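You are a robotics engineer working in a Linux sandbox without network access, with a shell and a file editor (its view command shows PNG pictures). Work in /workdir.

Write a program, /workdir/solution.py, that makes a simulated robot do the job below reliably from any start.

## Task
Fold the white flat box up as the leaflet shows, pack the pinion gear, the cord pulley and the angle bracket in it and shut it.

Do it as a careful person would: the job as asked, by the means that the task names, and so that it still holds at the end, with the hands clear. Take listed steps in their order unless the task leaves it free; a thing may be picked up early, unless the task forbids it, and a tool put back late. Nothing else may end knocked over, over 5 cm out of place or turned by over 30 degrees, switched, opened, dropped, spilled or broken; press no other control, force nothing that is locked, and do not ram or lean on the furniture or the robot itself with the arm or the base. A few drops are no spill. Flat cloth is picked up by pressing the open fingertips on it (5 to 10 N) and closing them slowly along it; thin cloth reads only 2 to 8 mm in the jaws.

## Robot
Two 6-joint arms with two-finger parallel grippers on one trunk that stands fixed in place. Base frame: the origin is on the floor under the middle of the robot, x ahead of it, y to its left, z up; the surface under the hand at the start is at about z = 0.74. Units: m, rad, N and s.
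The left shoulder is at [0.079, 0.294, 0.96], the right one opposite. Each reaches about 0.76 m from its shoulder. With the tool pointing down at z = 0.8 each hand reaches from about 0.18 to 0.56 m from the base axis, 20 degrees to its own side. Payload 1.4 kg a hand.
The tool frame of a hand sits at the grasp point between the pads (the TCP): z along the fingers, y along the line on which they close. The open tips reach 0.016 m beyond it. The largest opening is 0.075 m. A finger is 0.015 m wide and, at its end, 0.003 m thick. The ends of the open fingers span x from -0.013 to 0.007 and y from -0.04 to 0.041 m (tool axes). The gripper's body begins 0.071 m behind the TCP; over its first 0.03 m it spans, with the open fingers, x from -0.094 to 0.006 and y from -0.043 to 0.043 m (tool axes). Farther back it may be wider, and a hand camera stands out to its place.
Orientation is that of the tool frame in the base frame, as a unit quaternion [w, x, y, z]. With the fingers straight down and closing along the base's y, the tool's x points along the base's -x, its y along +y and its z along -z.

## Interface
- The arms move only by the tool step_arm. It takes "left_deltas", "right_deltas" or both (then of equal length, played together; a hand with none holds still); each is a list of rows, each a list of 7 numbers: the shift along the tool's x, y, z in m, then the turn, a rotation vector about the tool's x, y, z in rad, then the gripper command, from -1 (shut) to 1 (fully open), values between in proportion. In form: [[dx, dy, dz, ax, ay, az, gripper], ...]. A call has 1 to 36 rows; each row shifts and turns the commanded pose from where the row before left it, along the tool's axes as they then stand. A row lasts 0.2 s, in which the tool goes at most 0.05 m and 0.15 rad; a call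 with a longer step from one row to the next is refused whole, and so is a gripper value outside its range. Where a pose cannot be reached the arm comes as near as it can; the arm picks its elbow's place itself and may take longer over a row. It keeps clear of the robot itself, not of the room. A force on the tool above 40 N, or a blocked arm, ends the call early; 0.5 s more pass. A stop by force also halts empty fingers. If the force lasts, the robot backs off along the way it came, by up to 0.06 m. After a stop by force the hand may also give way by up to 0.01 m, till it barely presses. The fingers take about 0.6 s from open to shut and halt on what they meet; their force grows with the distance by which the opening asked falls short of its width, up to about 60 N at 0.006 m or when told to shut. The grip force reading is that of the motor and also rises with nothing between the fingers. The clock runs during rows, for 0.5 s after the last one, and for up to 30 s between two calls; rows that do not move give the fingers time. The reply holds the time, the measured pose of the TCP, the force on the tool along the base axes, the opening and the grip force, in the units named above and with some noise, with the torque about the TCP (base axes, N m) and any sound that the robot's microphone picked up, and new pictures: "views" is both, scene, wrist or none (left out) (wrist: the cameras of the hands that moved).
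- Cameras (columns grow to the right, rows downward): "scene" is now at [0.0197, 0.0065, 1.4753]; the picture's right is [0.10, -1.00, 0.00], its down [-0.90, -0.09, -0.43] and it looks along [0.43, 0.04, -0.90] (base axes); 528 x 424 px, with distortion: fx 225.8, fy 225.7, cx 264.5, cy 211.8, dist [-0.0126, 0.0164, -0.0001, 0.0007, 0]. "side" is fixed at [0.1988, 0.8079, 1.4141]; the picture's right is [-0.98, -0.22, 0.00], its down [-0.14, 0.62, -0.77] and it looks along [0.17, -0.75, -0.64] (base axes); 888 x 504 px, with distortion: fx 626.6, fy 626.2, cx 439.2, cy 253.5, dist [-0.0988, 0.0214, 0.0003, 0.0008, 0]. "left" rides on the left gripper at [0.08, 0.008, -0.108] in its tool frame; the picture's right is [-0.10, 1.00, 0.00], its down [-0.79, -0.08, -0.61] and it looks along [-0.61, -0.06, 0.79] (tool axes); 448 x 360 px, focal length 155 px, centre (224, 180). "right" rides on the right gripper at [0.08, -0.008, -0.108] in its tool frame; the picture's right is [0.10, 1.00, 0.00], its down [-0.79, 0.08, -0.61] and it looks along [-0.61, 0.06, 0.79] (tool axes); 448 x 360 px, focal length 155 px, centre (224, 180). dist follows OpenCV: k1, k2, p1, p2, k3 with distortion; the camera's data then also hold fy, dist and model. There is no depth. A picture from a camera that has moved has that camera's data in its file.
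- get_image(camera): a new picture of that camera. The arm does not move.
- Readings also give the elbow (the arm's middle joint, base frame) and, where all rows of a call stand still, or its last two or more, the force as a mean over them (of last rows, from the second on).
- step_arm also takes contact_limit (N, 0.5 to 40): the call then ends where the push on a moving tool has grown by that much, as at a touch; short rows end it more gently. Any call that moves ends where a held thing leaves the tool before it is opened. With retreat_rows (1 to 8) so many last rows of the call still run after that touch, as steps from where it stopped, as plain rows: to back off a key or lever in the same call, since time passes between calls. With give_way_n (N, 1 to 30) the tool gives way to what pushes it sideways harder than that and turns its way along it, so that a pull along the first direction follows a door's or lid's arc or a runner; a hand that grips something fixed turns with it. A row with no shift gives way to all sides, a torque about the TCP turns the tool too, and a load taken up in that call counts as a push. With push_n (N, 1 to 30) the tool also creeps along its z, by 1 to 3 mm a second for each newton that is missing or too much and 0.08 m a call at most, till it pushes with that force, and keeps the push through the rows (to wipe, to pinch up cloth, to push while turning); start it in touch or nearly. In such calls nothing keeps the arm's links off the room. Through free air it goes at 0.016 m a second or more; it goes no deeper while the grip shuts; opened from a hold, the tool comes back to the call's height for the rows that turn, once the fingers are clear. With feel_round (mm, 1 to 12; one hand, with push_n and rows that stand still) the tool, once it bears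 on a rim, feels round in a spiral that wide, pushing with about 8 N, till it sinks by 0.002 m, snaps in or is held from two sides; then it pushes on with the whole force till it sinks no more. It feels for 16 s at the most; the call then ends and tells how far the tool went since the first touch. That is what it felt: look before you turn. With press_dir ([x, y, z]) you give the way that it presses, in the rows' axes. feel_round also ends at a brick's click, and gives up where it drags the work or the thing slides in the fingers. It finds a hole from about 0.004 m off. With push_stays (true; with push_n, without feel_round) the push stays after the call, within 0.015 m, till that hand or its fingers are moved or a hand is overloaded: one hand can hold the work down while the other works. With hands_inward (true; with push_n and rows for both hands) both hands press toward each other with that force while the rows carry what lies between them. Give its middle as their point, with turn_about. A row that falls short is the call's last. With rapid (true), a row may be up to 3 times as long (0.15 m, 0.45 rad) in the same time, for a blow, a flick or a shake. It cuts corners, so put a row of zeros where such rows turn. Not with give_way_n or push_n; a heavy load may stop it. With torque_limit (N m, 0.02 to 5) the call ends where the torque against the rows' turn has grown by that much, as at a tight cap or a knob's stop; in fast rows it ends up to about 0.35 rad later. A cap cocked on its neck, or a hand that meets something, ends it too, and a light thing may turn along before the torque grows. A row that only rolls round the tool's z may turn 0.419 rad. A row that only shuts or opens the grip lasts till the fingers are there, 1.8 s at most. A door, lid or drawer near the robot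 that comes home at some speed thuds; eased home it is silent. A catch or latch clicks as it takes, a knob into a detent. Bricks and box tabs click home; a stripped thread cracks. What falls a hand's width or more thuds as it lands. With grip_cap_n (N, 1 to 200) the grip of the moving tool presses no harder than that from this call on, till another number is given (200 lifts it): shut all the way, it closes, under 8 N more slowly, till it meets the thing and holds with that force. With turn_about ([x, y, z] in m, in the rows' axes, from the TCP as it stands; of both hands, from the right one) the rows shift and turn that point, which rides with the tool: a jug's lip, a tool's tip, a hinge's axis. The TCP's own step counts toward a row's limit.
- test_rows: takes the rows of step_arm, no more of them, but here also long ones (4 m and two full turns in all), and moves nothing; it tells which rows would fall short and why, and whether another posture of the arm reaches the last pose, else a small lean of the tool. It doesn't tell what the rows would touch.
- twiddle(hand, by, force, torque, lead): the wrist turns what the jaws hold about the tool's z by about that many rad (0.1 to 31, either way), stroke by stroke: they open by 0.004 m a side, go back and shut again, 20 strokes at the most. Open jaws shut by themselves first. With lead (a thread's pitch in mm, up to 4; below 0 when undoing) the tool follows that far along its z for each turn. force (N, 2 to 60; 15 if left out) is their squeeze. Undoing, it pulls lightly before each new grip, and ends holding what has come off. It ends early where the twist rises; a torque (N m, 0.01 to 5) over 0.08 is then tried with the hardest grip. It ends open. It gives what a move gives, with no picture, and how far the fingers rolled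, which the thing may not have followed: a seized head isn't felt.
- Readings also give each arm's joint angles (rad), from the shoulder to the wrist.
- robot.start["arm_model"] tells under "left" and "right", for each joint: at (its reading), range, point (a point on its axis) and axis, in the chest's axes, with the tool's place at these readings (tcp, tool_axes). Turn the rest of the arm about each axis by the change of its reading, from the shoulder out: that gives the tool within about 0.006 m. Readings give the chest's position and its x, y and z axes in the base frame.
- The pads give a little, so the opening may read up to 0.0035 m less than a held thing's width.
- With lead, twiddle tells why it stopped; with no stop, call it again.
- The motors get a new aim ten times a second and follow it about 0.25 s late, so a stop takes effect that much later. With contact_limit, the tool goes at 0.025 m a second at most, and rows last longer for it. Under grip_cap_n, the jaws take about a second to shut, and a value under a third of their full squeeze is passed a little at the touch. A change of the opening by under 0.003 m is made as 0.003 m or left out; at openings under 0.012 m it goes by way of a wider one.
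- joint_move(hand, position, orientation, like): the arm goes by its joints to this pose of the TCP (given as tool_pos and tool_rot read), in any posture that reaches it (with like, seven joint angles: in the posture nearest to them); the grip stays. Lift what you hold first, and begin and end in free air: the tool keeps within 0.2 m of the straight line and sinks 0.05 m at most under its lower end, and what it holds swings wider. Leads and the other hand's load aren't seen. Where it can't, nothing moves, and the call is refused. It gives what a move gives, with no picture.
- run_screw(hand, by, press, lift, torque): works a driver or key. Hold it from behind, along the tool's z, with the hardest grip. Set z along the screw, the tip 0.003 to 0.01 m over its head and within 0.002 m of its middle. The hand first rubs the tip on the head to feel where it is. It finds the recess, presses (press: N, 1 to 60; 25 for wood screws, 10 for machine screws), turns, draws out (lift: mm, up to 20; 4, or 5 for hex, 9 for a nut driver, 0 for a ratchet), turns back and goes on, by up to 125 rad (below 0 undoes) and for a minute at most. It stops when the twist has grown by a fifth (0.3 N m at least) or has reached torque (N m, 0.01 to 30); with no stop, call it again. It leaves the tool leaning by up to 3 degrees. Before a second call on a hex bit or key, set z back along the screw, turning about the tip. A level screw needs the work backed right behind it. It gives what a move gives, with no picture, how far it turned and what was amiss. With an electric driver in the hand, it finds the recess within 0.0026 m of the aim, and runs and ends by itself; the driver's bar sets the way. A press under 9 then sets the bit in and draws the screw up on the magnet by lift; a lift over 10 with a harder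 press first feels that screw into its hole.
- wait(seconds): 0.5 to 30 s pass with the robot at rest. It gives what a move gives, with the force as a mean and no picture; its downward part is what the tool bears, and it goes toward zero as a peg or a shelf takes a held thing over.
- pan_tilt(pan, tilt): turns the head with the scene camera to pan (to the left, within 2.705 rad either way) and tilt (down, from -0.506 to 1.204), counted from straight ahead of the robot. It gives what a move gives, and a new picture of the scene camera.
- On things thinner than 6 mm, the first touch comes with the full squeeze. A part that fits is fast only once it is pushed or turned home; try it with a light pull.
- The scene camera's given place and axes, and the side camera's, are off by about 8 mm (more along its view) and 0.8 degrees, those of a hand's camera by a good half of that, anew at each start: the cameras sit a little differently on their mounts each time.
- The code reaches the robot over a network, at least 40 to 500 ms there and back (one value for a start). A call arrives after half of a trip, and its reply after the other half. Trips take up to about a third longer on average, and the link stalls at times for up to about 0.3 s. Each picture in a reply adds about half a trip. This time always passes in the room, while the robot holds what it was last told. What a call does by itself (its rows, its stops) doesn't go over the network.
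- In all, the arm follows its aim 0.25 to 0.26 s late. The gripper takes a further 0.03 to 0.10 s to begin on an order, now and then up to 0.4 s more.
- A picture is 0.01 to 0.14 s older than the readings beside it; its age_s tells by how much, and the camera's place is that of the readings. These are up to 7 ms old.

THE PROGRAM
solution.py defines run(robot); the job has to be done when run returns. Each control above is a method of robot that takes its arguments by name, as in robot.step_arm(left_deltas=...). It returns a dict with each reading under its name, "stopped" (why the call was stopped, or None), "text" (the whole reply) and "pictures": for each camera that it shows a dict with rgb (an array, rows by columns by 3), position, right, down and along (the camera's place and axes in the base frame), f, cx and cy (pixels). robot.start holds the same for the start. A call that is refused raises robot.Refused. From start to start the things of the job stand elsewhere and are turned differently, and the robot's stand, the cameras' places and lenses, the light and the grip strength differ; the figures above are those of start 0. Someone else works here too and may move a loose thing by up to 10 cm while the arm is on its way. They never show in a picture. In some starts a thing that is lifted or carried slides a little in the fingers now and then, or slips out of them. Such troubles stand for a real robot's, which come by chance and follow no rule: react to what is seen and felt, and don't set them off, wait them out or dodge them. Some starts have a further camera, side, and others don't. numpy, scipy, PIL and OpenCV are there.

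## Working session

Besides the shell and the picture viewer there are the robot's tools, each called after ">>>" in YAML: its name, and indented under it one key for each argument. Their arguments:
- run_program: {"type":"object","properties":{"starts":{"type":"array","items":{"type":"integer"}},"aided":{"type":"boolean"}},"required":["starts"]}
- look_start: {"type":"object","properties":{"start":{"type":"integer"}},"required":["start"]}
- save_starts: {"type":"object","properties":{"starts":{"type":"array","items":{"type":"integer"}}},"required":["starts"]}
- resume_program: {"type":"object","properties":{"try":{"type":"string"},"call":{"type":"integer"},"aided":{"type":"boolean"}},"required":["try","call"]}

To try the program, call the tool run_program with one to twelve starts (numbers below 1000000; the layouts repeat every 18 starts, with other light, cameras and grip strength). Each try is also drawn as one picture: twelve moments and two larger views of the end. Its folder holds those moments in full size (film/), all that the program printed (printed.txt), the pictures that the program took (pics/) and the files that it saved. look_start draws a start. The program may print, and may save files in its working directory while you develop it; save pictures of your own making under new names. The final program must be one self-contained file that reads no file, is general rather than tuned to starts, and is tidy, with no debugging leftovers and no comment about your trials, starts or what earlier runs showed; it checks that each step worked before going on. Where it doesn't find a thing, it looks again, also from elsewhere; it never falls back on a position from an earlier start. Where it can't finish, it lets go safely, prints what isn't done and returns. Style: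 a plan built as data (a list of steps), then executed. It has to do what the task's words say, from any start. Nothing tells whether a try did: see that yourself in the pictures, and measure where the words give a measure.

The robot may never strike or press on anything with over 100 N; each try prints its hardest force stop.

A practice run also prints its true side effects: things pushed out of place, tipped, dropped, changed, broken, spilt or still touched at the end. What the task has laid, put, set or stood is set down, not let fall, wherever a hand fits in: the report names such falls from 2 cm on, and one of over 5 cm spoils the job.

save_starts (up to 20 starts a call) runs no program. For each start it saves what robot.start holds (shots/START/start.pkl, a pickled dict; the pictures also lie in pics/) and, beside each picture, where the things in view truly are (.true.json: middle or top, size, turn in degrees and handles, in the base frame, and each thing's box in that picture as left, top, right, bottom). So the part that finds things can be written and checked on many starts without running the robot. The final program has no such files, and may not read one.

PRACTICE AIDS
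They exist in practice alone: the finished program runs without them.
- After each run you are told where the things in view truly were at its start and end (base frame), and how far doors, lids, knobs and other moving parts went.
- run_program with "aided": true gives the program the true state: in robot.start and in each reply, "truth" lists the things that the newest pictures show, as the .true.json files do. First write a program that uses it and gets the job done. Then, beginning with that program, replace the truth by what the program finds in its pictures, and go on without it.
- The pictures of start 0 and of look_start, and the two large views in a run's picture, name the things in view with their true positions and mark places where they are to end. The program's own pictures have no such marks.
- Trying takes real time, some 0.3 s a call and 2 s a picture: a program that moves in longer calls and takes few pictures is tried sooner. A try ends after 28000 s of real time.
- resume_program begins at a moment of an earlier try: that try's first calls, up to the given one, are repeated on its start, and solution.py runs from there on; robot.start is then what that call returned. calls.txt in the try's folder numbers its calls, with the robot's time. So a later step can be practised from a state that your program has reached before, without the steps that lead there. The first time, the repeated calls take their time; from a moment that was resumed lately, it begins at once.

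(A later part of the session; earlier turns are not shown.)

```bash
cd /workdir && cat dev/model.py dev/skills.py
```

```text
def _half(pts): return pts+[(-u,v) for u,v in pts[::-1]]
PANEL={'base':(None,(0,0),(0,0),_half([(86.5,-62.5),(86.5,62.5)])),
 'front wall':('base',(0,-62.5),(0,-1),_half([(87,-100),(87,-62.5)])),
 'wall top':('front wall',(0,-100),(0,-1),_half([(83.5,-106.5),(83.5,-100)])),
 'inner wall':('wall top',(0,-106.5),(0,-1),_half([(81,-140),(83.5,-106.5)])),
 'back wall':('base',(0,62.5),(0,1),_half([(87,62.5),(87,100)])),
 'lid':('back wall',(0,100),(0,1),_half([(83,100),(83,216)])),
 'lid flap':('lid',(0,216),(0,1),_half([(78,216),(66,244.5)]))}
for _h,_k in (('right',1),('left',-1)):
    _m=lambda pts,kv=1:[(_k*u,kv*v) for u,v in pts][::_k*kv]
    PANEL[_h+' side']=('base',(86.5*_k,0),(_k,0),_m([(86.5,-59.5),(124,-59.5),(124,59.5),(86.5,59.5)]))
    for _e,_n in ((1,'back'),(-1,'front')):
        PANEL[f'{_h} {_n} ear']=(_h+' side',(0,59.5*_e),(0,_e),_m([(90,59.5),(121.5,59.5),(121.5,86),(112,105),(90,105)],_e))
    PANEL[_h+' lid wing']=('lid',(82*_k,0),(_k,0),_m([(82,107),(95,113.5),(104.5,125.5),(111,139),(111,197.5),(82,208)]))
def panel(name,ang):
    """turn and shift that take a panel's points on the flat blank (mm, z=0 in the card's middle) to the box frame"""
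    parent,at,out,_=PANEL[name]
    if parent is None: return np.eye(3),np.array([0,0,1.4])
    R,t=panel(parent,ang); Q=rv(np.radians(ang.get(name,0))*np.array([out[1],-out[0],0])); at=np.array([*at,0.])
    return R@Q,t+R@(at-Q@at)
def axes(along,flare):
    z=np.array(along,float); z/=np.linalg.norm(z); x=-np.array(flare,float); x-=z*(x@z); x/=np.linalg.norm(x); return np.c_[x,cross(z,x),z]
sin=lambda d:np.sin(np.radians(d)); cos=lambda d:np.cos(np.radians(d))
AHEAD=Rz(-90)
class Job(Rig):
    def sync(s):
        t=s.T['white flat box']; s.box=np.array([*t['centre'][:2],t['yaw']])
    def frame(s,box=None):
        x,y,yaw=s.box if box is None else box; return np.array([x,y,TABLE]),Rz(yaw)
    def at(s,h,p,R,finger=0,grip=None,force=(0,0,0),span=None,off=None,box=None,**k):
        """aim given in the box frame (mm) for the right hand, mirrored for the left; finger: 0 between the tips, 1 or -1 the tip on the tool's +y or -y side"""
        O,B=s.frame(box); M=np.diag([SIGN[h],1,1.]); m=np.diag([1,SIGN[h],1.])
        off=TIP+[0,finger*(grip if span is None else span)/2 if finger else 0,0] if off is None else np.array(off)
        return Aim(O+B@M@np.array(p)*1e-3,B@M@R@m,m@off,grip,B@M@np.array(force,float),**k)
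    def where(s,h,off=None):
        O,B=s.frame(); return np.round(1e3*B.T@(s.arm[h].point(off)-O)*[SIGN[h],1,1],1)
    def home(s,h): return Aim([.3,-.29*SIGN[h],.93],AHEAD@hand(),free=True)
    def rise(s,h,z=.075):
        a=s.arm[h].aim; return a.moved(UP*max(0,TABLE+z-a.p[2]),force=(0,0,0),free=False)
    def over(s,h,a,z=.075):
        return [s.rise(h,z),a.moved(UP*max(0,TABLE+z-a.p[2]),force=(0,0,0),free=True),a.but(force=(0,0,0))]
    def away(s,*hs): s.move(v=.03,**{h:[s.rise(h),s.home(h)] for h in hs})
    def rep(s,tag,hs,*names):
        t=s.T['white flat box']; hs=[hs] if isinstance(hs,str) else hs
        print(f'{s.n:3d} {tag}',*[f"{h[0]}{s.where(h)} F{np.round(s.frame()[1].T@s.arm[h].force()*[SIGN[h],1,1],1)} w{s.arm[h].width*1e3:.1f} g{s.arm[h].squeeze:.0f}" for h in hs],
              *[f"{n}={s.T[n]['now']:.0f}{'' if s.T[n]['at']==s.n else '?'}" for n in names if n in s.T],f"box{np.round(np.array(t['centre'])*1e3).astype(int)} {t['yaw']:.0f} t{t['tilt']}")
    def snap(s,cam,tag,hs,*names):
        s.pic(cam,cam[0] if cam!='scene' else 'c'); s.rep(tag,hs,*names)
    def calib_all(s):
        for h in H:
            obs=[]
            for p,R in (((20,30,113),hand(30)),((75,30,76),hand(0,35)),((50,0,75),hand(80,0,-20)),((30,40,64),hand(20,0,5)),((60,20,74),hand(10,15,-10))):
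                s.move(hold=2,**{h:s.at(h,p,R,grip=OPEN,free=True,box=(.34,0,-90)),OTHER[h]:s.home(OTHER[h])}); c=s.pic(h,'cal'+h[0]); f=fit_cam(c,s.box)
                if f and f['n']>60: obs.append((c,f)); cost=calibrate(s.arm[h],obs)
            print(h,len(obs),round(cost,1),np.degrees(s.arm[h].x[:6]))
    def follow(s,hs,tol=.003,n=3,most=7):
        for i in range(n):
            e={h:(s.arm[h].aim.p-s.arm[h].point())*[1,1,0] for h in hs}
            if max(map(np.linalg.norm,e.values()))<tol: break
            P={}
            for h in hs:
                a=s.arm[h].aim; f=a.force+170*e[h]; f[:2]*=min(1,most/np.linalg.norm(f[:2])); P[h]=a.but(force=f,free=False)
            s.move(touch=True,**P)
    def drag(s,goal):
        goal=np.array(goal,float); spot=lambda h,box,z=3,**k:s.at(h,(105,0,z),Rz((-90-box[2])*SIGN[h])@hand(0,20),grip=0,box=box,**k)
        s.move(**{h:s.over(h,spot(h,s.box,12)) for h in H}); s.move(touch=True,**{h:spot(h,s.box,force=(0,0,-7)) for h in H})
        way={}
        for h in H:
            s.arm[h].touched(.003); A=[spot(h,s.box+(goal-s.box)*t,force=(0,0,-4)) for t in np.linspace(0,1,5)]; d=A[-1].p-A[0].p; d/=np.linalg.norm(d)+.003
            way[h]=[a.but(force=a.force+2.2*d) for a in A]
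        s.move(v=.014,touch=True,**way); s.rep('drag',H); s.follow(H); s.rep('drag',H)
        s.move(touch=True,hold=0,**{h:[s.arm[h].aim.but(force=(0,0,-3)),s.rise(h),s.home(h)] for h in H})
    def bite(s,h,u,a0,w):
        n=h+' side'; at=lambda lean,grip,span,N,z=3:s.at(h,(u,-30,z),hand(0,lean),FI,grip,(0,0,-N),span)
        g0=(86.5+37.5*cos(a0)-u)*1e-3; g=min(OPEN,g0+.011); lean=np.degrees(.003/g0)+.7 if a0<5 else 0
        s.move(touch=True,**{h:s.over(h,at(lean,g,g,0,9),.04)+[at(lean,g,g,20)]}); s.arm[h].touched(.003); s.rep('press',h)
        s.move(touch=True,cap=18,hold=3,**{h:at(lean,0,g0,20)})
        s.move(touch=True,w=w,hold=0,**{h:at(-33,0,g0-.006,20)}); s.rep('lifted',h,n); g=min(OPEN,g0+.008)
        s.move(touch=True,cap=200,w=.12,**{h:[at(-33,g,g,8),at(-15,g,g,0,35)]}); s.snap(h,'rest',h,n); s.sync()
    def lift_side(s,h):
        for i in range(4):
            a=s.T[h+' side']['now']
            if a<5: s.bite(h,74,0,.12)
            elif a<13: s.bite(h,55,a,.055)
    def stand_side(s,h,trials=((4,0),)):
        o=OTHER[h]; n=h+' side'; N=(n,h+' front ear'); a0=s.T[n]['now']; R=hand(10,38)
        def arc(a,f,gap=0):
            p=max(38,min(a,64)); w=np.array([cos(a),0,sin(a)]); t=np.array([-sin(a),0,cos(a)]); x=np.array([cos(max(a,38)),0,sin(max(a,38))])
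            return s.at(h,np.array([86.5,0,1.4])+37.5*w-1.5*t-9*x+[gap,0,0],hand(0,90-p),-FI,.028,f*t)
        s.move(touch=True,**{o:s.over(o,s.press(o,(18,0),0,R).moved(.008*UP))+[s.press(o,(18,0),20,R)],h:s.over(h,arc(a0,0,18),.04)}); s.arm[o].touched(.003); s.snap(h,'ready',h,*N); s.sync()
        held=s.arm[o].aim; lean=lambda a:held.but(force=held.force-.45*a.force*[1,1,0],free=False)
        for way in ([arc(a0,0,2),arc(a0+8,2.5),arc(max(a0+15,42),4.6),arc(60,5.4),arc(78,5.5),arc(95,5.5)],):
            s.move(touch=True,v=.012,**{h:way,o:[lean(a) for a in way]}); s.rep('push',h,*N)
        for hard,secs in trials:
            way=[arc(95,5),arc(112,5.6),arc(130,5.6),arc(141,6),arc(143,6).but(force=arc(143,6).force-hard*UP)]
            s.move(touch=True,v=.012,**{h:way,o:[lean(a) for a in way]}); s.snap(h,f'push {hard}',h,*N)
            if secs: s.note(s.rb.wait(seconds=secs)); s.snap(h,f'held {secs}',h,*N)
            way=[arc(135,4),arc(115,1),arc(90,0),arc(76,0)]
            s.move(touch=True,**{h:way,o:[lean(a) for a in way]}); s.snap(h,'stood',h,*N)
        s.move(**{h:way[-1].moved(.04*UP)}); s.away(*H); s.sync()
    def press(s,h,p,N,R=None,push=(0,0)):
        return s.at(h,(*p,3),hand(20,25) if R is None else R,grip=0,force=(*push,-N))
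    def on(s,h,name,ang,p,R,*a,**k):
        """aim given on the flat blank (for the right half), carried along with a panel"""
        Q,t=panel(name,ang); return s.at(h,Q@np.array([*p,0.][:3])+t,Q@R,*a,**k)
    def upto(s,h,aims):
        A=s.arm[h]; q=A.qd
        for i,a in enumerate(aims):
            q,m=A.solve(a,q)
            if m<.05: return aims[:i]
        return aims
    def ear(s,h,end,mid=80):
        e=f"{'back' if end>0 else 'front'} ear"; n=f'{h} {e}'; a0=s.T[n]['now']; s1=s.T[h+' side']['now']; s0=min(s1,mid-1); first=a0
        R=axes((-cos(12),end*sin(12),0),(0,end,0))
        at=lambda a,g,side=mid,u=104.5:s.on(h,'right '+e,{'right side':side,'right '+e:a},(u,end*86.5),R,0,g)
        come=lambda u:at(a0,.03+(first-a0)*3e-4,s1,104.5).but(R=at(first,0,s0).R).moved(UP*(u-104.5)*1e-3)
        while s.arm[h].solve(come(150))[1]<.06 and first<50: first+=2
        print('to',first)
        s.move(**{h:[s.rise(h),come(150).but(free=True),come(104.5)]}); s.rep('round',h,n)
        s.move(touch=True,hold=2,**{h:[come(104.5).but(grip=.012),at(first,0,s0),None]}); s.rep('shut',h,n)
        way=s.upto(h,[at(a,0) for a in [*np.linspace(first,120,5)[1:],*range(122,152,2)]]); print('to',120+2*(len(way)-4))
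        s.move(touch=True,w=.135,hold=2,**{h:way[:4]+way[-1:]}); s.note(s.rb.wait(seconds=10)); s.pic('scene','c'); s.rep('turned',h,n,h+' side')
        s.move(touch=True,w=.13,**{h:[at(120,0),at(103,0,86),at(90,0,91),at(90,.022,91),None,at(90,.022,91,150)]}); s.snap(h,'ear',h,n,h+' side'); s.sync()
    def ears(s,h):
        o=OTHER[h]; s.move(touch=True,**{o:s.over(o,s.press(o,(55,140),0,hand(10,35)).moved(.008*UP))+[s.press(o,(55,140),10,hand(10,35))]}); s.sync()
        s.ear(h,1); s.ear(h,-1); s.away(*H); s.sync()
    def raw(s,*a,**k): return s.at('right',*a,**k)
    def rep2(s,tag,*names):
        t=s.T['white flat box']; O,B=s.frame()
        print(f'{s.n:3d} {tag}',*[f"{h[0]}{np.round(1e3*B.T@(s.arm[h].point()-O)).astype(int)} F{np.round(B.T@s.arm[h].force()).astype(int)} w{s.arm[h].width*1e3:.1f} g{s.arm[h].squeeze:.0f}" for h in H if s.arm[h].aim.p[2]<.92],
              *[f"{''.join(w[0] for w in n.split())}={s.T[n]['now']:.0f}{'' if s.T[n]['at']==s.n else '?'}" for n in names if n in s.T],f"box{np.round(np.array(t['centre'])*1e3).astype(int)} {t['yaw']:.0f} t{t['tilt']}")
    def take(s,h,name):
        t=s.T[name]; x,y=t['centre'][:2]; az=np.degrees(np.arctan2(y+.3*SIGN[h],x-.06))
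        face=az if name!='angle bracket' else (t['yaw']-az+90)%180-90+az
        a=Aim([x,y,TABLE+.003],Rz(face)@AHEAD@hand(),grip=OPEN)
        s.move(**{h:s.over(h,a)}); s.grip(h,0,20); print(name,round(s.arm[h].width*1e3,1)); return face
    def put(s,h,x,y,face,z=.003):
        a=Aim([x,y,TABLE+z],Rz(face)@AHEAD@hand(),grip=0); g=s.arm[h].width+.016
        s.move(touch=True,**{h:s.over(h,a.moved(.01*UP))+[a.but(force=(0,0,-3))]}); s.move(touch=True,cap=200,**{h:[a.but(grip=g),None,a.moved(.075*UP,grip=g)]})
    def turn_box(s,goal):
        h='right'; a0=s.T['right side']['now']; R=axes((-cos(25),sin(25),0),(0,1,0)); goal=np.array(goal,float)
        at=lambda g,u=106,box=None,N=0:s.on(h,'right side',{'right side':91},(u,15),R,0,g,(0,0,-N),box=box)
        mid=lambda b:b[:2]+(Rz(b[2])@[0,.052,0])[:2]
        def way(t):
            yaw=s.box[2]+(goal[2]-s.box[2])*t; m=mid(s.box)+(mid(goal)-mid(s.box))*t-[.015*np.sin(np.pi*t)*abs(goal[2]-s.box[2])/90,0]
            return np.r_[m-(Rz(yaw)@[0,.052,0])[:2],yaw]
        s.move(**{h:[s.rise(h),at(.032,150).but(free=True),at(.032)]}); s.move(touch=True,hold=2,**{h:[at(.012),at(0),None]})
        s.move(touch=True,w=.1,hold=2,**{h:[at(0,box=way(t)) for t in np.linspace(0,1,7)[1:]]})
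        s.move(touch=True,**{h:[at(.025,box=goal),None,at(.025,150,goal)]}); s.snap(h,'turned',h,'right side'); s.sync()
    def hold(s,N=18,p=(-8,30),lean=-33):
        o='left'; a=s.raw((*p,3),hand(-90,lean),grip=0,force=(0,0,-N)); s.move(touch=True,**{o:s.over(o,a.moved(.008*UP))+[a]}); s.arm[o].touched(.003); s.sync()
    def tipped(s,a,pivot,deg,box=None):
        """an aim carried round a line along u through pivot (v, z in mm); positive lifts what lies behind it"""
        O,B=s.frame(box); c=O+B@np.array([0,*pivot])*1e-3; Q=rv(B[:,0]*np.radians(deg)); return a.but(p=c+Q@(a.p-c),R=Q@a.R,free=False)
    def under_front(s):
        h,o='right','left'; a0=s.T['left side']['now']; R=axes((-cos(25),-sin(25),0),(0,-1,0))
        at=lambda g,u=106:s.on(o,'right side',{'right side':91},(u,25),R,0,g)
        low=lambda v,z=4,g=.042:s.raw((-48,v,z),hand(-90,52),-FI,g)
        s.move(**{o:[s.rise(o),at(.032,150).but(free=True),at(.032)],h:s.over(h,low(-156,12),.05)}); s.move(touch=True,hold=2,**{o:[at(.012),at(0),None]})
        s.move(touch=True,**{o:s.tipped(at(0),(244,0),-3.6),h:low(-156)}); s.pic(h,'r'); s.rep2('tilted','front wall')
        s.move(touch=True,v=.015,**{h:low(-125)}); s.rep2('under','front wall')
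        rest=lambda *a:s.tipped(at(*a),(244,0),-1.8)
        s.move(touch=True,**{o:[rest(0),rest(.025),None,rest(.025,160)],h:[None,None,None,low(-125,4,.022)]}); s.pic(h,'r'); s.rep2('rests','front wall')
    def raise_front(s):
        h,o='right','left'; N=('front wall','wall top','inner wall'); B=s.frame()[1]; U=-48
        d=lambda a:np.array([0,-cos(a),sin(a)]); n=lambda a:np.array([0,sin(a),cos(a)])
        def arc(a,f):
            p=max(38,min(a,55))
            return s.raw(np.array([U,-100,1.4])+40*d(a)-1.5*n(a)-11*d(max(a,38)),hand(-90,90-p),-FI,.018 if a<40 else .012,f*n(a))
        s.hold(23,(3,-78),-42); held=s.arm[o].aim; lean=lambda a:held.but(force=held.force-.15*a.force*[1,1,0],free=False); s.rep2('held',*N); k=1
        for part in (((20,3),(42,5.4)),((60,6.6),(75,6.8)),((90,6.8),(102,6.8))):
            way=[arc(a,k*f) for a,f in part]; s.move(touch=True,v=.012,**{h:way,o:[lean(a) for a in way]}); s.pic(o,o[0]); s.rep2(f'A{part[-1][0]} k{k:.2f}',*N)
            k*=1+np.clip(150*(way[-1].p-s.arm[h].point())@B@n(part[-1][0])/part[-1][1],-.15,.15)
        s.note(s.rb.wait(seconds=6)); R=axes((0,1,0),(1,0,0))
        at=lambda a,b,g=0,f=0,v=-121,u=U:s.on(h,'inner wall',{'front wall':a,'wall top':b},(u,v),R,0,g,f*n(a))
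        s.move(touch=True,v=.015,hold=2,**{h:[arc(85,3.5),arc(64,.5),at(0,66,.014),at(0,66),None],o:held.but(free=False)}); s.rep2('pinched',*N)
        s.move(**{o:[held.but(force=(0,0,0),free=False),held.moved(B@[0,.04,.05],force=(0,0,0),free=False)]}); s.hold(20,(-8,32),-35); way=s.upto(h,[at(a,66-a/8,0,min(3,a/8)) for a in range(8,53,4)]); print('to',4+4*len(way))
        s.move(touch=True,w=.1,hold=5,**{h:way[:-1:4]+way[-1:]}); s.pic(o,'l'); s.rep2('lifted',*N)
        s.move(touch=True,w=.12,**{h:[at(27,62),at(27,62,.028),None,at(27,62,.028,0,-160)]}); s.pic(h,h[0]); s.rep2('rest',*N); s.sync()
        if s.T['front wall']['now']<15 or s.T['wall top']['now']<35: raise Trouble('front')
    def roll_front(s):
        h,o='right','left'; N=('front wall','wall top','inner wall','left front ear','left side'); B=s.frame()[1]; a0=s.T[N[0]]['now']
        n=lambda a:np.array([0,sin(a),cos(a)])
        def near(a,f,g=.064,back=0,lean=50,r=32):
            out=1.5+8*np.tan(np.radians(max(0,40-a)))
            return s.raw(np.array([-5,-62.5-r*cos(a),1.4+r*sin(a)])-out*n(a)+back*np.array([0,-sin(50),cos(50)]),hand(-90,lean),-FI,g,f*n(a))
        far=lambda v,z,lean,g,fv,fz:s.raw((-5,v,z),hand(-90,lean),FI,g*1e-3,(0,fv,fz))
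        s.move(**{h:[s.rise(h,.1),near(a0-10,0,back=50).but(free=True)]})
        held=s.arm[o].aim; lean=lambda f:held.but(force=held.force+B@[0,-f,0]); k=1
        for part in (((a0-10,0),(a0+5,1.5),(45,4.2),(58,5.5)),((74,6.3),(85,6.5))):
            way=[near(a,k*f,r=min(32,39-a/8)) for a,f in part]; s.move(touch=True,v=.012,**{h:way,o:[lean(.4*f*sin(a)) for a,f in part]}); s.pic(o,o[0]); s.rep2(f'up{part[-1][0]} k{k:.2f}',*N)
            k*=1+np.clip(150*(way[-1].p-s.arm[h].point())@B@n(part[-1][0])/part[-1][1],-.2,.2)
        step=lambda z,tilt,g,fv,fz:s.raw((-5,-63.5,z),hand(-90,tilt),-FI,g*1e-3,(0,fv,fz))
        if not s.move(touch=True,v=.012,**{h:[step(27,55,50,6.2*k,0),step(27,55,37,5.5*k,0)]}): raise Trouble('cut')
        s.rep2('narrow',*N)
        for x in ((28,38,34,1.5,-7),(28,25,31,-1.5,-12),(26,8,29,-1,-11),(22,0,26,0,-9),(20,0,17,0,-6),(20,0,6,0,-5)):
            s.insist(v=.012,hold=2,**{h:step(*x),o:held.but(free=False)}); s.pic(o,o[0]); s.rep2(f'roll{x}',*N)
        s.mark('pinched'); s.lock_front()
    def lock_front(s):
        h,o='right','left'; N=('front wall','wall top','inner wall','left front ear','left side'); B=s.frame()[1]; u,v,z=s.where(h); L=40.4-z; held=s.arm[o].aim
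        pry=lambda t,g:s.raw((u,v,40.4),hand(-90,-t),grip=g,force=(0,0,-12),off=TIP+[0,-FI*g/2,-L*1e-3])
        s.insist(**{o:[held.but(force=(0,0,0)),held.moved(B@[0,.03,.05],force=(0,0,0)),held.moved(B@[0,.09,.05],force=(0,0,0))]})
        for t in (8,16,24):
            g=(7.5+L*sin(t))/cos(t); s.insist(hold=2,**{h:pry(t,g*1e-3)}); s.pic(o,o[0]); s.rep2(f'pry{t} {g:.1f}',*N)
        s.mark('pried'); a=pry(24,g*1e-3+.012); b=pry(5,.026).but(force=(0,0,0)).moved(B@[0,-.004,0])
        s.move(touch=True,**{h:[a,None,b,b.moved(.05*UP)]}); s.pic(h,h[0]); s.rep2('free',*N)
    def seat(s):
        h='right'; a=s.raw((0,-59,41),hand(0),grip=0)
        s.move(touch=True,**{h:s.over(h,a.moved(.006*UP),.08)+[a.but(force=(0,0,-22))]}); s.pic(h,'r'); s.rep2('seated','front wall','wall top','inner wall'); s.move(touch=True,**{h:s.rise(h,.09)}); s.pic(h,'r'); s.rep2('free','front wall','wall top','inner wall'); s.sync()
    def shift(s,h,name,f,pitch,p,face,z):
        t=s.T[name]; x,y=t['centre'][:2]; f=f if name!='angle bracket' else (t['yaw']-f+90)%180-90+f; pose=lambda x,y,z,f:Aim([x,y,TABLE+z],Rz(f)@AHEAD@hand(0,0,pitch),grip=OPEN)
        a=pose(x,y,.003,f).moved(-Rz(f)@[.008*np.tan(np.radians(pitch)),0,0])
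        s.move(**{h:[s.rise(h,.09),a.moved(.05*UP,free=True)]}); s.pic(h,'p'); s.move(**{h:a}); print(name,s.grip(h,0,20)); s.move(**{h:s.rise(h,.07)}); s.pic(h,'p')
        a=pose(*p[:2],z,face).but(grip=0); g=s.arm[h].width+.012
        s.move(touch=True,**{h:s.over(h,a.moved(.01*UP))+[a.but(force=(0,0,-3))]}); s.move(touch=True,cap=200,**{h:[a.but(grip=g),None,a.moved(.075*UP,grip=g)]})
        s.pic(h,'p'); print(name,s.T[name]['centre'],np.round(p,3))
    def pack(s,h,name,u,face):
        O,B=s.frame(); s.shift(h,name,face/2,0,O+B@[u*1e-3,.008,0],face,.006)
    def lid(s,e,**more):
        b=max(0,min(e-9,89)) if e>95 or not s.raised else min(e,55+(e-55)*.7); return {'back wall':b,'lid':e-b,**{k.replace('_',' '):v for k,v in more.items()}}
    raised=False
    def roll(s,g,z=19,N=0,tilt=0,box=None,h='left'):
        """the jaws round the rolled front"""
        return s.tipped(s.at(h,(58,-59.3,z),hand(90,0,-42),0,g,(0,0,-N),box=box),(-64,0),tilt,box)
    def clasp(s,h='left'):
        s.move(**{h:[s.rise(h,.09),s.roll(.032,62,h=h).but(free=True),s.roll(.032,h=h)]}); s.move(touch=True,hold=2,**{h:[s.roll(.018,h=h),s.roll(0,h=h),s.roll(0,N=3,h=h)]})
    def unclasp(s,h='left',home=True): s.move(touch=True,**{h:[s.roll(0,h=h),s.roll(.028,h=h),None,s.roll(.028,70,h=h)]+[s.home(h)]*home})
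    def spade(s,h,e,f=0,out=0,down=0):
        t=np.clip((e-10)/70,0,1); be=95-35*t; Q,p=panel('lid',s.lid(e)); R=Q@Ry(-30+15*t)@axes((-sin(be),-cos(be),0),(-cos(be),sin(be),0))
        return s.at(h,Q@[109+out,152+30*t,-down]+p,R,grip=.044,force=f*Q[:,2],off=TIP+[0,-.022,-.017])
    def raise_back(s):
        h,o='right','left'; N=('back wall','lid','right lid wing'); s.raised=False; spade=lambda *a:s.spade(h,*a)
        s.clasp(); low=lambda out:spade(0,0,out,-15)
        s.move(touch=True,w=.06,**{o:s.roll(0,N=2,tilt=11),h:s.over(h,low(40),.06)}); s.pic(h,'r'); s.rep2('tilted',*N)
        if s.T['white flat box']['tilt']<5: raise Trouble('tilt')
        s.move(touch=True,**{h:low(0)}); s.move(touch=True,**{o:s.roll(0,N=8,tilt=-2),h:spade(22,1.5)}); s.pic(h,'r'); s.rep2('level',*N)
        s.move(touch=True,hold=3,**{h:[spade(e,2) for e in (40,60,80,95,112)]}); s.note(s.rb.wait(seconds=8)); s.pic(h,'r'); s.rep2(f'up',*N)
        s.raised=True; s.mark('up'); s.fold_wing(h,100,25)
    def wing(s,h,e,w,g=0,back=0):
        R=axes((-sin(56),-cos(56),0),(-cos(56),sin(56),0)); return s.on(h,'right lid wing',s.lid(e,right_lid_wing=w),np.array([94,182,0])-back*R[:,2],R,0,g)
    def fold_wing(s,h,e,w):
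        N=('back wall','lid',h+' lid wing')
        s.move(touch=True,hold=2,**{h:[s.wing(h,e,w,.03),s.wing(h,e,w,.012),s.wing(h,e,w),None]}); s.rep2('wing pinched',*N)
        s.move(touch=True,w=.12,hold=3,**{h:[s.wing(h,a,b) for a,b in (((e+70)/2,55),(70,85),(61,112))]}); s.pic('scene','c'); s.rep2('wing turned',*N)
        s.move(touch=True,w=.12,**{h:[s.wing(h,62,85),s.wing(h,62,62),s.wing(h,62,62,.03),None,s.wing(h,62,62,.03,45)]}); s.pic(h,h[0]); s.rep2('wing rest',*N); s.sync()
    def rest(s):
        s.pic('scene','c'); s.sync(); O,B=s.frame(); l=s.T['lid']['now']; p=B.T@(s.T['lid']['centre']-O)*1e3
        def off(b): Q,t=panel('lid',{'back wall':b,'lid':l}); return np.linalg.norm(Q@[0,158,0]+t-p)
        b=min(range(95),key=off); print('   rest',b,l,round(off(b),1),s.T['lid']['at']==s.n); s.bend=l; return b+l
    def flap(s):
        h,o='right','left'; N=('back wall','lid','lid flap','right lid wing'); be=54; R=axes([-cos(be),-sin(be),0],[-sin(be),cos(be),0]); e=s.rest(); b0=s.box.copy(); b1=np.array([.385,.07,-88])
        at=lambda e,f,g=0,back=0,t=0:s.on(h,'lid flap',s.lid(e,lid_flap=f),np.array([-3,228,0])-back*R[:,2],R,0,g,box=b0+(b1-b0)*t)
        held=lambda t:s.roll(0,N=3,box=b0+(b1-b0)*t)
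        f0=next(f for f in range(0,61,5) if min(s.arm[h].solve(at(e,f,0,b))[1] for b in (0,35))>.08); print('to',f0)
        s.move(**{h:[s.rise(h,.2),at(e,f0,.05,35).but(free=True)]}); s.pic(h,'r'); s.move(**{h:at(e,f0,.05)}); s.move(touch=True,hold=2,**{h:[at(e,f0,.015),at(e,f0),None]}); s.rep2('flap pinched',*N)
        way=((.85*e,65,.3),(.7*e,100,.7),(32,130,1),(23,151,1))
        s.move(touch=True,w=.12,**{h:[at(a,f,t=t) for a,f,t in way],o:[held(t) for a,f,t in way]}); s.note(s.rb.wait(seconds=10)); s.pic('scene','c'); s.rep2('held',*N)
        way=((38,122,1),(48,100,.6),(52,89,.3))
        s.move(touch=True,w=.12,**{h:[at(a,f,t=t) for a,f,t in way]+[at(52,89,.03,0,.3),None,at(52,89,.03,34,.3),at(52,89,.03,34,.3).moved([0,-.08,.03])],o:[held(t) for a,f,t in way]}); s.pic(h,'r'); s.rep2('rest',*N); s.sync()
    def fence(s,N=0,back=0,z=40.4,v=-60,g=0):
        return s.raw((42,v,z),hand(90,-18,-32),grip=g,force=(0,back,-N),off=TIP+[0,FI*(.0015+g/2),0])
    def left_wing(s):
        h='left'; s.unclasp(); s.rest(); s.clasp('right'); e=s.rest(); N=('back wall','lid','left lid wing')
        s.move(**{h:[s.rise(h,.15),s.spade(h,e,0,45,14).but(free=True)]}); s.pic(h,'l'); s.move(touch=True,**{h:[s.spade(h,e,0,0,14)]+[s.spade(h,a,f) for a,f in ((e+12,.6),(72,1.2),(90,1.8))]}); s.pic(h,'l'); s.rep2('up',*N)
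        s.fold_wing(h,85,25)
    def push(s,e,f,out=4,u=58):
        Q,t=panel('lid',s.lid(e)); return s.at('left',Q@[u,np.interp(e,[50,100],[172,192]),-out]+t,hand(0,np.interp(e,[80,140],[55,36]),np.interp(e,[40,100],[-12,0])),grip=0,force=f*Q[:,2])
    def close(s):
        h,o='left','right'; N=('back wall','lid','lid flap','left lid wing','right lid wing','left side'); push=s.push
        s.move(touch=True,hold=2,right=s.roll(0,N=3,box=CLOSING,h=o)); s.box=np.array(CLOSING); s.unclasp(o,False); e0=s.rest(); s.move(right=[s.fence(z=65),s.fence(z=46)],left=[push(e0,0,26,135).but(free=True),push(e0,0,26)]); s.settle(o); s.pic(o,'r'); s.sync()
        s.move(touch=True,right=[s.fence(2,z=40),s.fence(10,1),s.fence(17,3)]); s.pic(o,'r'); s.rep2('held',*N)
        way=[push(e0+12,.6,14),push(75,1.2,9),push(95,1.8),push(110,2.2),push(122,2.3),push(135,2.5)]
        s.move(touch=True,**{h:way,o:[s.fence(17,b) for b in (3.5,4.5,5.5,5.5,5.5,4.5)]}); s.pic(o,'r'); s.rep2('up',*N); s.sync(); s.shut()
    def shut(s):
        h,o='left','right'; N=('back wall','lid','lid flap','left lid wing','right lid wing','left side'); push=s.push; held=s.arm[o].aim.but(force=(2.5,0,-17))
        for part in (((148,2.8),),((158,3.5),),((165,4.5),),((172,6),),((180,9),),((180,18),)):
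            s.insist(v=.015,hold=2,**{h:[push(*x) for x in part],o:held}); s.pic(o,'r'); s.rep2(f'lid{part[-1]}',*N)
            if s.T['lid flap']['now']<78: raise Trouble('flap')
        s.insist(**{o:[held.but(force=(0,0,0)),held.moved([0,-.04,.04],force=(0,0,0))]}); s.pic(o,'r'); s.rep2('alone',*N)
        s.note(s.rb.wait(seconds=8)); s.insist(**{h:[push(180,0),s.rise(h,.12)]}); s.pic(o,'r'); s.rep2('free',*N)
FI=1 if (hand()@[0,1,0])[0]<0 else -1
PLACE=(.352,0,-90); FACING=(.36,0,-90)
SIDEWAYS=(.37,-.03,0)
CLOSING=(.38,0,-90)
```

```bash
cd /workdir && cat tmp/e2.py && cat tmp/fake.py && cat tmp/geo.py && cat tmp/srch.py && cat tmp/s3.py && cat dev/vis.py dev/flat.py dev/sheet.py && ls runs | tail -50
```

```text
def run(robot):
    s=restore(robot,'/workdir/runs/044_start5/wings.state',Job); s.sync()
    s.close(); s.away(*H); s.rest(); s.rep2('end','back wall','lid','lid flap')
# kinematic stand-in for the robot: checks reach and catches typos before a real try
import sys; sys.path.insert(0,'/workdir/tmp'); import geo
import sys,json,glob,pickle,numpy as np,os
src=open('/workdir/solution.py').read(); G={'__name__':'sol'}; exec(src,G)
s=int(sys.argv[1]) if len(sys.argv)>1 else 7
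class Fake:
    class Refused(Exception): pass
    def __init__(f):
        f.start=pickle.load(open(f'/workdir/shots/{s}/start.pkl','rb')); f.start['truth']=[t for p in glob.glob(f'/workdir/shots/{s}/pics/*.true.json') for t in json.load(open(p))['things']]
        f.kin={h:G['Kin'](f.start['arm_model'][h]) for h in G['H']}; f.q={h:f.kin[h].at for h in f.kin}; f.c={h:f.kin[h].fk(f.q[h]) for h in f.kin}; f.t=0
    def step_arm(f,**k):
        r=dict(f.start,text='',stopped=None,truth=None); f.t+=.7+.2*max(len(k.get(h+'_deltas',[])) for h in f.kin)
        for h in f.kin:
            for row in k.get(h+'_deltas',[]):
                assert np.linalg.norm(row[:3])<=.05 and np.linalg.norm(row[3:6])<=.15,row
                p,R=f.c[h]; f.c[h]=(p+R@row[:3],R@G['rv'](row[3:6])); f.q[h]=f.kin[h].ik(*f.c[h],f.q[h],lim=False)[0]
            r[h+'_joint angles']=np.insert(f.q[h],2,0); r[h+'_tool_pos']=f.kin[h].fk(f.q[h])[0]
        return r
    def wait(f,seconds): return f.step_arm(left_deltas=[])
    def get_image(f,camera): return dict(f.start,truth=None,pictures={camera:f.start['pictures']['scene']})
os.makedirs('/workdir/tmp/fk',exist_ok=True); os.chdir('/workdir/tmp/fk')
G['fit_cam']=lambda *a:dict(n=99); G['calibrate']=lambda *a:0; G['Arm'].learn=G['Arm'].touched=lambda *a:None; G['Rig'].settle=lambda *a,**k:None; G['print']=lambda *a,**k:print(*a) if a[0]=='to' else None
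J=G['Job']; d0=J.drag
def drag(j,goal): d0(j,goal); j.T['white flat box'].update(centre=[*goal[:2],.741],yaw=goal[2])
J.drag=drag; l0=J.lift_side
def lift(j,h): l0(j,h); j.T.setdefault(h+' side',dict(at=0))['now']=15
ss=J.stand_side
def stand(j,h,*a): ss(j,h,*a); j.T[h+' side']['now']=87
J.stand_side=stand; J.lift_side=lift; rf=J.raise_front
def raisef(j,*a): j.T['front wall']['now']=30; j.T['wall top']['now']=60; rf(j,*a)
J.raise_front=raisef; tb=J.turn_box
def turn(j,goal): tb(j,goal); j.T['white flat box'].update(centre=[*goal[:2],.741],yaw=goal[2]); j.sync()
sh=J.shift
def shift(j,h,n,f,pi,p,*a): sh(j,h,n,f,pi,p,*a); j.T[n]['centre']=[*p[:2],.75]
J.shift=shift
J.turn_box=turn; J.rest=lambda j:43
Rig=G['Rig']; pl=Rig.plan
def plan(j,P,v,w):
    out=pl(j,P,v,w); m=[9,9,9,9,9]
    for i in range(len(next(iter(out.values())))):
        W=[]; C=[]
        for h in G['H']:
            A=j.arm[h]; q,a=out[h][i] if h in out else (A.qd,A.aim); W.append(geo.world(*A.pose(q),a.grip)); C.append(geo.world(*A.pose(q+A.kin.jac(q).T@np.r_[a.force,G['cross'](a.R@a.off,a.force)]/G['KP']),a.grip))
        m=np.minimum(m,[geo.gap(*W),min(map(geo.plat,W+C)),min(w[60:,2].min() for w in W)-.74,min(geo.gap(*C),geo.gap(C[0],W[1]),geo.gap(W[0],C[1])),min((.61+(w[:,2]-.74)*.577-w[:,0]).min() for w in W)])
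    if m[0]<.045 or m[3]<.035 or m[1]<.035 or m[2]<.012 or m[4]<.012: print('tight at call',j.n+1,'hands/platform/table/commanded/leaflet',np.round(m*1e3),sys._getframe(2).f_code.co_name,sys._getframe(2).f_lineno)
    return out
Rig.plan=plan
fk=Fake(); r0=G["restore"]
def rs(rb,*a):
    b=r0(rb,*a)
    for h in G["H"]: fk.q[h]=b.arm[h].qc; fk.c[h]=b.arm[h].cmd
    return b
G["restore"]=rs
rb=J.raise_back
def raiseb(j): j.T['white flat box']['tilt']=9; j.T['back wall']['now']=60; rb(j)
J.raise_back=raiseb
G['LEAST']=0; G["run"](fk); print('fake ok',round(fk.t),'s')
# hand shape as points, for clearance checks in the dry run
import numpy as np
from scipy.spatial import cKDTree
def _box(lo,hi,n=5): return np.stack(np.meshgrid(*[np.linspace(a,b,max(2,int((b-a)/12)+1)) for a,b in zip(lo,hi)]),-1).reshape(-1,3)
def hand_pts(g):
    P=[]
    for z in np.arange(16.5,-72,-6):
        x0=np.interp(-z,[-16.5,6,26,45,71],[-4,-24,-45,-90,-94]); t=np.interp(-z,[-16.5,8,45,71],[2.5,7,24,24])
        for x in np.linspace(x0,5,max(2,int((5-x0)/10))):
            for y in (0,t): P+=[(x,min(g/2+y,max(43,g/2+3)),z),(x,-min(g/2+y,max(43,g/2+3)),z)]
    return np.vstack([P,_box((-94,-46,-101),(6,46,-71)),_box((-76,-32,-215),(-12,32,-101)),_box((72,-19,-128),(98,19,-102)),_box((0,-8,-135),(72,8,-120))])*1e-3
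def world(p,R,g): return hand_pts(g*1e3)@R.T+p
def gap(A,B): return cKDTree(A).query(B)[0].min()
def plat(A): return np.hypot(np.maximum(A[:,0]-.16,0),np.maximum(A[:,2]-.89,0)).min()
import sys; sys.path.insert(0,'/workdir/tmp'); import geo,pickle,itertools,numpy as np
G={'__name__':'s'}; exec(open('/workdir/solution.py').read(),G); globals().update({k:v for k,v in G.items() if not k.startswith('__')})
class R0: start=pickle.load(open('/workdir/shots/5/start.pkl','rb'))
s=restore(R0,'/workdir/runs/039_start5/front.state',Job)
import cv2
BASE={'front wall':90,'wall top':90,'inner wall':90,'left side':90,'right side':90,**{f'{a} {b} ear':85 for a in H for b in ('front','back')}}
def clear(P,ang,skip):
    O,B=s.frame(); P=(P-O)@B*1e3; best=99
    for n in PANEL:
        if n in skip: continue
        Q,t=panel(n,ang); L=(P-t)@Q; poly=np.array(PANEL[n][3]); lo,hi=poly.min(0),poly.max(0)
        d=np.linalg.norm(np.c_[np.maximum(np.maximum(lo-L[:,:2],L[:,:2]-hi),0),L[:,2]],axis=1).min(); best=min(best,d)
    return best
def best(A,a,q):
    if q is not None: return A.solve(a,q)
    d=a.tcp-a.R[:,2]*.19-A.kin.pt[0]; az=np.arctan2(d[1],d[0])*np.sign(A.kin.ax[0,2])
    return max((A.solve(a,np.array([az,.6,1.3,j3,1.57,j5])) for j3 in (.7,) for j5 in (-1.5,0,1.5)),key=lambda r:r[1])
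def track(h,n,p,R,seq,other=None,tilt=0):
    A=s.arm[h]; q=None; st=''
    for e,f,*more in seq:
        b=min(e,55+(e-55)*.4) if not more else more[0]; ang={**BASE,'back wall':b,'lid':e-b,n:f}; Q,t=panel(n,ang)
        a=s.raw(Q@[*p,0]+t,Q@R,0,0); q,m=best(A,a,q); P=geo.world(*A.pose(q),.003)
        c=('%d'%np.argmin(np.minimum(q-A.kin.rng[:,0],A.kin.rng[:,1]-q)) if m>-1 else 'r') if m<.08 else 'p' if geo.plat(P)<.03 else 't' if P[:,2].min()<.745 else 'b' if clear(P,ang,[n])<2.5 else 'h' if other is not None and geo.gap(P,other)<.04 else '.'
        if c in 'r012345': q=None
        st+=c
    return st
exec(open('/workdir/tmp/srch.py').read())
s=restore(R0,'/workdir/runs/044_start5/wings.state',Job); s.raised=True; L=s.arm['left']; A=s.arm['right']
def best2(A,a):
    d=a.tcp-a.R[:,2]*.19-A.kin.pt[0]; az=np.arctan2(d[1],d[0])*np.sign(A.kin.ax[0,2])
    return max((A.solve(a,np.array([az,.6,1.3,j3,1.57,j5])) for j3 in (.7,) for j5 in (-2,-1,0,1,2)),key=lambda r:r[1])
for x0 in (.36,):
 s.box=np.array([x0,0,-90])
 for fl in (1,-1):
  for b,l in ((45,5),(52,28),(70,38),(90,46),(90,66),(90,90)):
    r=[]
    for ga,de in ((20,35),(20,20),(20,0),(20,-20),(30,35),(30,20),(30,0),(30,-20),(40,20),(40,0),(40,-20)):
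        R=axes((-cos(ga)*cos(de),-sin(de),sin(ga)*cos(de)),(0,fl,0)); a=s.on('right','lid',{'back wall':b,'lid':l},(80,182,8),R,0,.025); q,m=best2(A,a)
        r.append('%5.2f:%d'%(m,np.argmin(np.minimum(q-A.kin.rng[:,0],A.kin.rng[:,1]-q))))
    print(x0,fl,'%3d'%(b+l),*r)
def proj(c,P):
    P=np.atleast_2d(P)-c['position']; x=P@c['right']; y=P@c['down']; z=P@c['along']; x=x/z; y=y/z
    if 'dist' in c:
        k1,k2,p1,p2,k3=c['dist']; r2=x*x+y*y; d=1+k1*r2+k2*r2*r2+k3*r2**3
        x,y=x*d+2*p1*x*y+p2*(r2+2*x*x),y*d+p1*(r2+2*y*y)+2*p2*x*y
    return np.c_[c['f']*x+c['cx'],c.get('fy',c['f'])*y+c['cy']]
def rect(c,O,U,V,ur,vr,res):
    us=np.arange(ur[0],ur[1],res); vs=np.arange(vr[0],vr[1],res)
    P=O+us[None,:,None]*U+vs[:,None,None]*V
    m=proj(c,P.reshape(-1,3)).reshape(len(vs),len(us),2).astype(np.float32)-.5
    return cv2.remap(np.ascontiguousarray(c['rgb'][...,::-1]),m[...,0],m[...,1],cv2.INTER_CUBIC)
def grid(im,ur,vr,res,step=.01):
    ov=im.copy()
    for u in np.arange(np.ceil(ur[0]/step),ur[1]/step):
        x=int(round((u*step-ur[0])/res)); cv2.line(ov,(x,0),(x,im.shape[0]),(0,0,255) if u==0 else (255,200,0),1)
        if u%2==0: cv2.putText(im,str(int(round(u*step*1000))),(x+1,12),0,.4,(0,255,255),1);cv2.putText(ov,str(int(round(u*step*1000))),(x+1,12),0,.4,(0,255,255),1)
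    for v in np.arange(np.ceil(vr[0]/step),vr[1]/step):
        y=int(round((v*step-vr[0])/res)); cv2.line(ov,(0,y),(im.shape[1],y),(0,0,255) if v==0 else (255,200,0),1)
        if v%2==0: cv2.putText(im,str(int(round(v*step*1000))),(1,y-1),0,.4,(0,255,255),1);cv2.putText(ov,str(int(round(v*step*1000))),(1,y-1),0,.4,(0,255,255),1)
    return cv2.addWeighted(im,.7,ov,.3,0)
HALF=np.array([(0,244.5),(66,244.5),(78,216),(83,216),(83,208),(111,197.5),(111,139),(104.5,125.5),(95,113.5),(83,107),(83,100),(87,100),(90,105),(112,105),(121.5,86),(121.5,59.5),(124,59.5),(124,-59.5),(121.5,-59.5),(121.5,-86),(112,-105),(90,-105),(87,-100),(83.5,-100),(83.5,-106.5),(81,-140),(65,-140),(64,-143),(31,-143),(30,-140),(0,-140)])*1e-3
OUT=np.vstack([HALF[:-1],(HALF*[-1,1])[::-1][:-1]])
def samples(poly,step=.004,sign=1):
    P=[];N=[]
    for a,b in zip(poly,np.roll(poly,-1,0)):
        L=np.linalg.norm(b-a)
        if L<.009: continue
        t=(b-a)/L; k=max(1,int((L-.004)/step))
        for s in (np.arange(k)+.5)/k: P.append(a+t*(.002+s*(L-.004))); N.append(sign*np.array([-t[1],t[0]]))
    return np.array(P),np.array(N)
SP,SN=samples(OUT)
def cam_T(c): return np.array(c['position'],float),Rot.from_matrix(np.c_[c['right'],c['down'],c['along']]).as_matrix()
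def with_T(c,p,R): return dict(c,position=p,right=R[:,0],down=R[:,1],along=R[:,2])
def fit_cam(c,box,ranges=(25,16,10,6,4,3,3),ztop=.743):
    """camera pose from the flat blank at box=(x,y,yaw)"""
    Rb=Rz(box[2]); P=np.c_[SP,np.zeros(len(SP))]@Rb.T+[box[0],box[1],ztop]; N=np.c_[SN,np.zeros(len(SN))]@Rb.T
    T=np.cross(N,[0,0,1.]); g=cv2.GaussianBlur(c['rgb'][...,2].astype(np.float32),(0,0),.6); h,w=g.shape
    p,R=cam_T(c); p0,R0=p,R; mid=P.mean(0)
    for rg in ranges:
        cc=with_T(c,p,R); x=proj(cc,P); t=proj(cc,P+1e-3*T)-x; t/=np.linalg.norm(t,axis=1)[:,None]; n=np.c_[-t[:,1],t[:,0]]; n*=np.sign(((proj(cc,P+1e-3*N)-x)*n).sum(1))[:,None]
        s=np.arange(-rg-2,rg+2.01,.5); X=(x[:,None]+s[None,:,None]*n[:,None]-.5).astype(np.float32)
        I=cv2.remap(g,X[...,0],X[...,1],cv2.INTER_LINEAR,borderValue=np.nan)
        D=(I[:,:-2]-I[:,2:])[:,3:-3]; out=I[:,8:]; inn=I[:,:-8]; white=np.nanpercentile(I[:,:4],70)
        D=np.nan_to_num(D*(inn>.65*white)*(out>.22*white)*(out<.8*inn)); k=np.clip(D.argmax(1),1,D.shape[1]-2); i=np.arange(len(k))
        a,b,d=D[i,k-1],D[i,k],D[i,k+1]; ok=(b>.06*white)&(a>0)&(d>0)&(b>=a)&(b>=d)&((P-p)@R[:,2]>.03)
        off=s[4:-4][k]+.25*(a-d)/np.minimum(a-2*b+d,-1e-6); tg=x+off[:,None]*n
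        if ok.sum()<20: return None
        def res(v): return ((proj(with_T(c,p+v[:3],rv(v[3:])@R),P[ok])-tg[ok])*n[ok]).sum(1)
        for it in range(4):
            r=res(np.zeros(6)); J=np.array([(res(np.eye(6)[j]*1e-5)-r)/1e-5 for j in range(6)]).T
            W=1/(1+(r/max(.5,rg/5))**2); Pr=np.diag([1/.01**2]*3+[1/.06**2]*3)*(rg/3)**2*.3
            A=J.T@(W[:,None]*J)+Pr; v=-np.linalg.solve(A,J.T@(W*r)+Pr@np.r_[p-p0,logR(R@R0.T)]); p=p+v[:3]; R=rv(v[3:])@R
    return dict(p=p,R=R,rms=np.sqrt((W*r*r).sum()/W.sum()),n=int((abs(r)<1).sum()),P=P[ok][abs(r)<1.2],tg=tg[ok][abs(r)<1.2],nrm=n[ok][abs(r)<1.2],A=A)
def find_tip(rgb,guess):
    x0,y0=int(guess[0])-16,int(guess[1])-14
    g=cv2.resize(rgb[y0:y0+36,x0:x0+32].max(2).astype(np.float32),None,fx=4,fy=4,interpolation=cv2.INTER_CUBIC)
    dark=np.percentile(g[-24:],15); bg=np.median(g[:16])
    for it in range(2):
        m=(g<(dark+bg)/2).astype(np.uint8); n,lab=cv2.connectedComponents(m); row=lab[-1][lab[-1]>0]
        if not len(row) or bg<dark+30: return None
        m=lab==np.bincount(row).argmax(); ys,xs=np.nonzero(m); top=ys.min()
        if top<12: return None
        x=xs[ys<top+8].mean(); bg=np.median(g[top-12:top-6,max(0,int(x)-8):int(x)+8])
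    if np.ptp(xs[ys<top+8])>28: return None
    return np.array([x0+(x+.5)/4,y0+top/4])
import sys,glob,pickle,cv2,numpy as np
exec(open('/workdir/dev/base.py').read());exec(open('/workdir/dev/vis.py').read())
# usage: sheet.py run pattern [cols] [width] [halfsize m] [first] [last]
run=glob.glob(f'/workdir/runs/{sys.argv[1]}*'); pats=sys.argv[2].split(','); cols=int(sys.argv[3]) if len(sys.argv)>3 else 4; W=int(sys.argv[4]) if len(sys.argv)>4 else 400; hs=float(sys.argv[5]) if len(sys.argv)>5 else .2
a=int(sys.argv[6]) if len(sys.argv)>6 else 0; z=int(sys.argv[7]) if len(sys.argv)>7 else 9999
out=[]
for fn in sorted(f for r in run for p in pats for f in glob.glob(f'{r}/*_{p}.pkl')):
    d=pickle.load(open(fn,'rb')); c=d['pic']; im=c['rgb'][...,::-1]
    if not a<=d['n']<=z: continue
    if 'q' in c: x,y,r=224,150,min(180,hs*900)
    else:
        C=np.array(d['T']['white flat box']['centre'])+[0,0,.03]; x,y=proj(c,C)[0]; r=hs*c['f']/((C-c['position'])@c['along'])
    s=W/(2*r); M=np.array([[s,0,W/2-x*s],[0,s,W*.4-y*s]]); o=cv2.warpAffine(np.ascontiguousarray(im),M,(W,int(W*.8)),flags=cv2.INTER_CUBIC)
    cv2.putText(o,fn.split('/')[-1][:-4],(3,14),0,.5,(0,255,255),1); out.append(o)
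while len(out)%cols: out.append(out[0]*0)
cv2.imwrite('/workdir/tmp/a.png',np.vstack([np.hstack(out[i:i+cols]) for i in range(0,len(out),cols)]))
002_start0
003_start0
004_start4
004_start9
005_start4
006_start4
007_start4
008_start4
009_start4
010_start4
011_start4
012_start4
013_start4
014_start7
015_start7
016_start7
017_start7
018_start7
019_start7
020_start5
020_start7
020_start9
021_start5
022_start5
023_start5
024_start5
025_start5
026_start5
027_start5
028_start5
029_start5
030_start5
031_start5
032_start5
033_start5
034_start5
035_start5
036_start5
037_start5
038_start5
039_start5
040_start5
041_start5
042_start5
043_start5
044_start5
045_start5
046_start5
```

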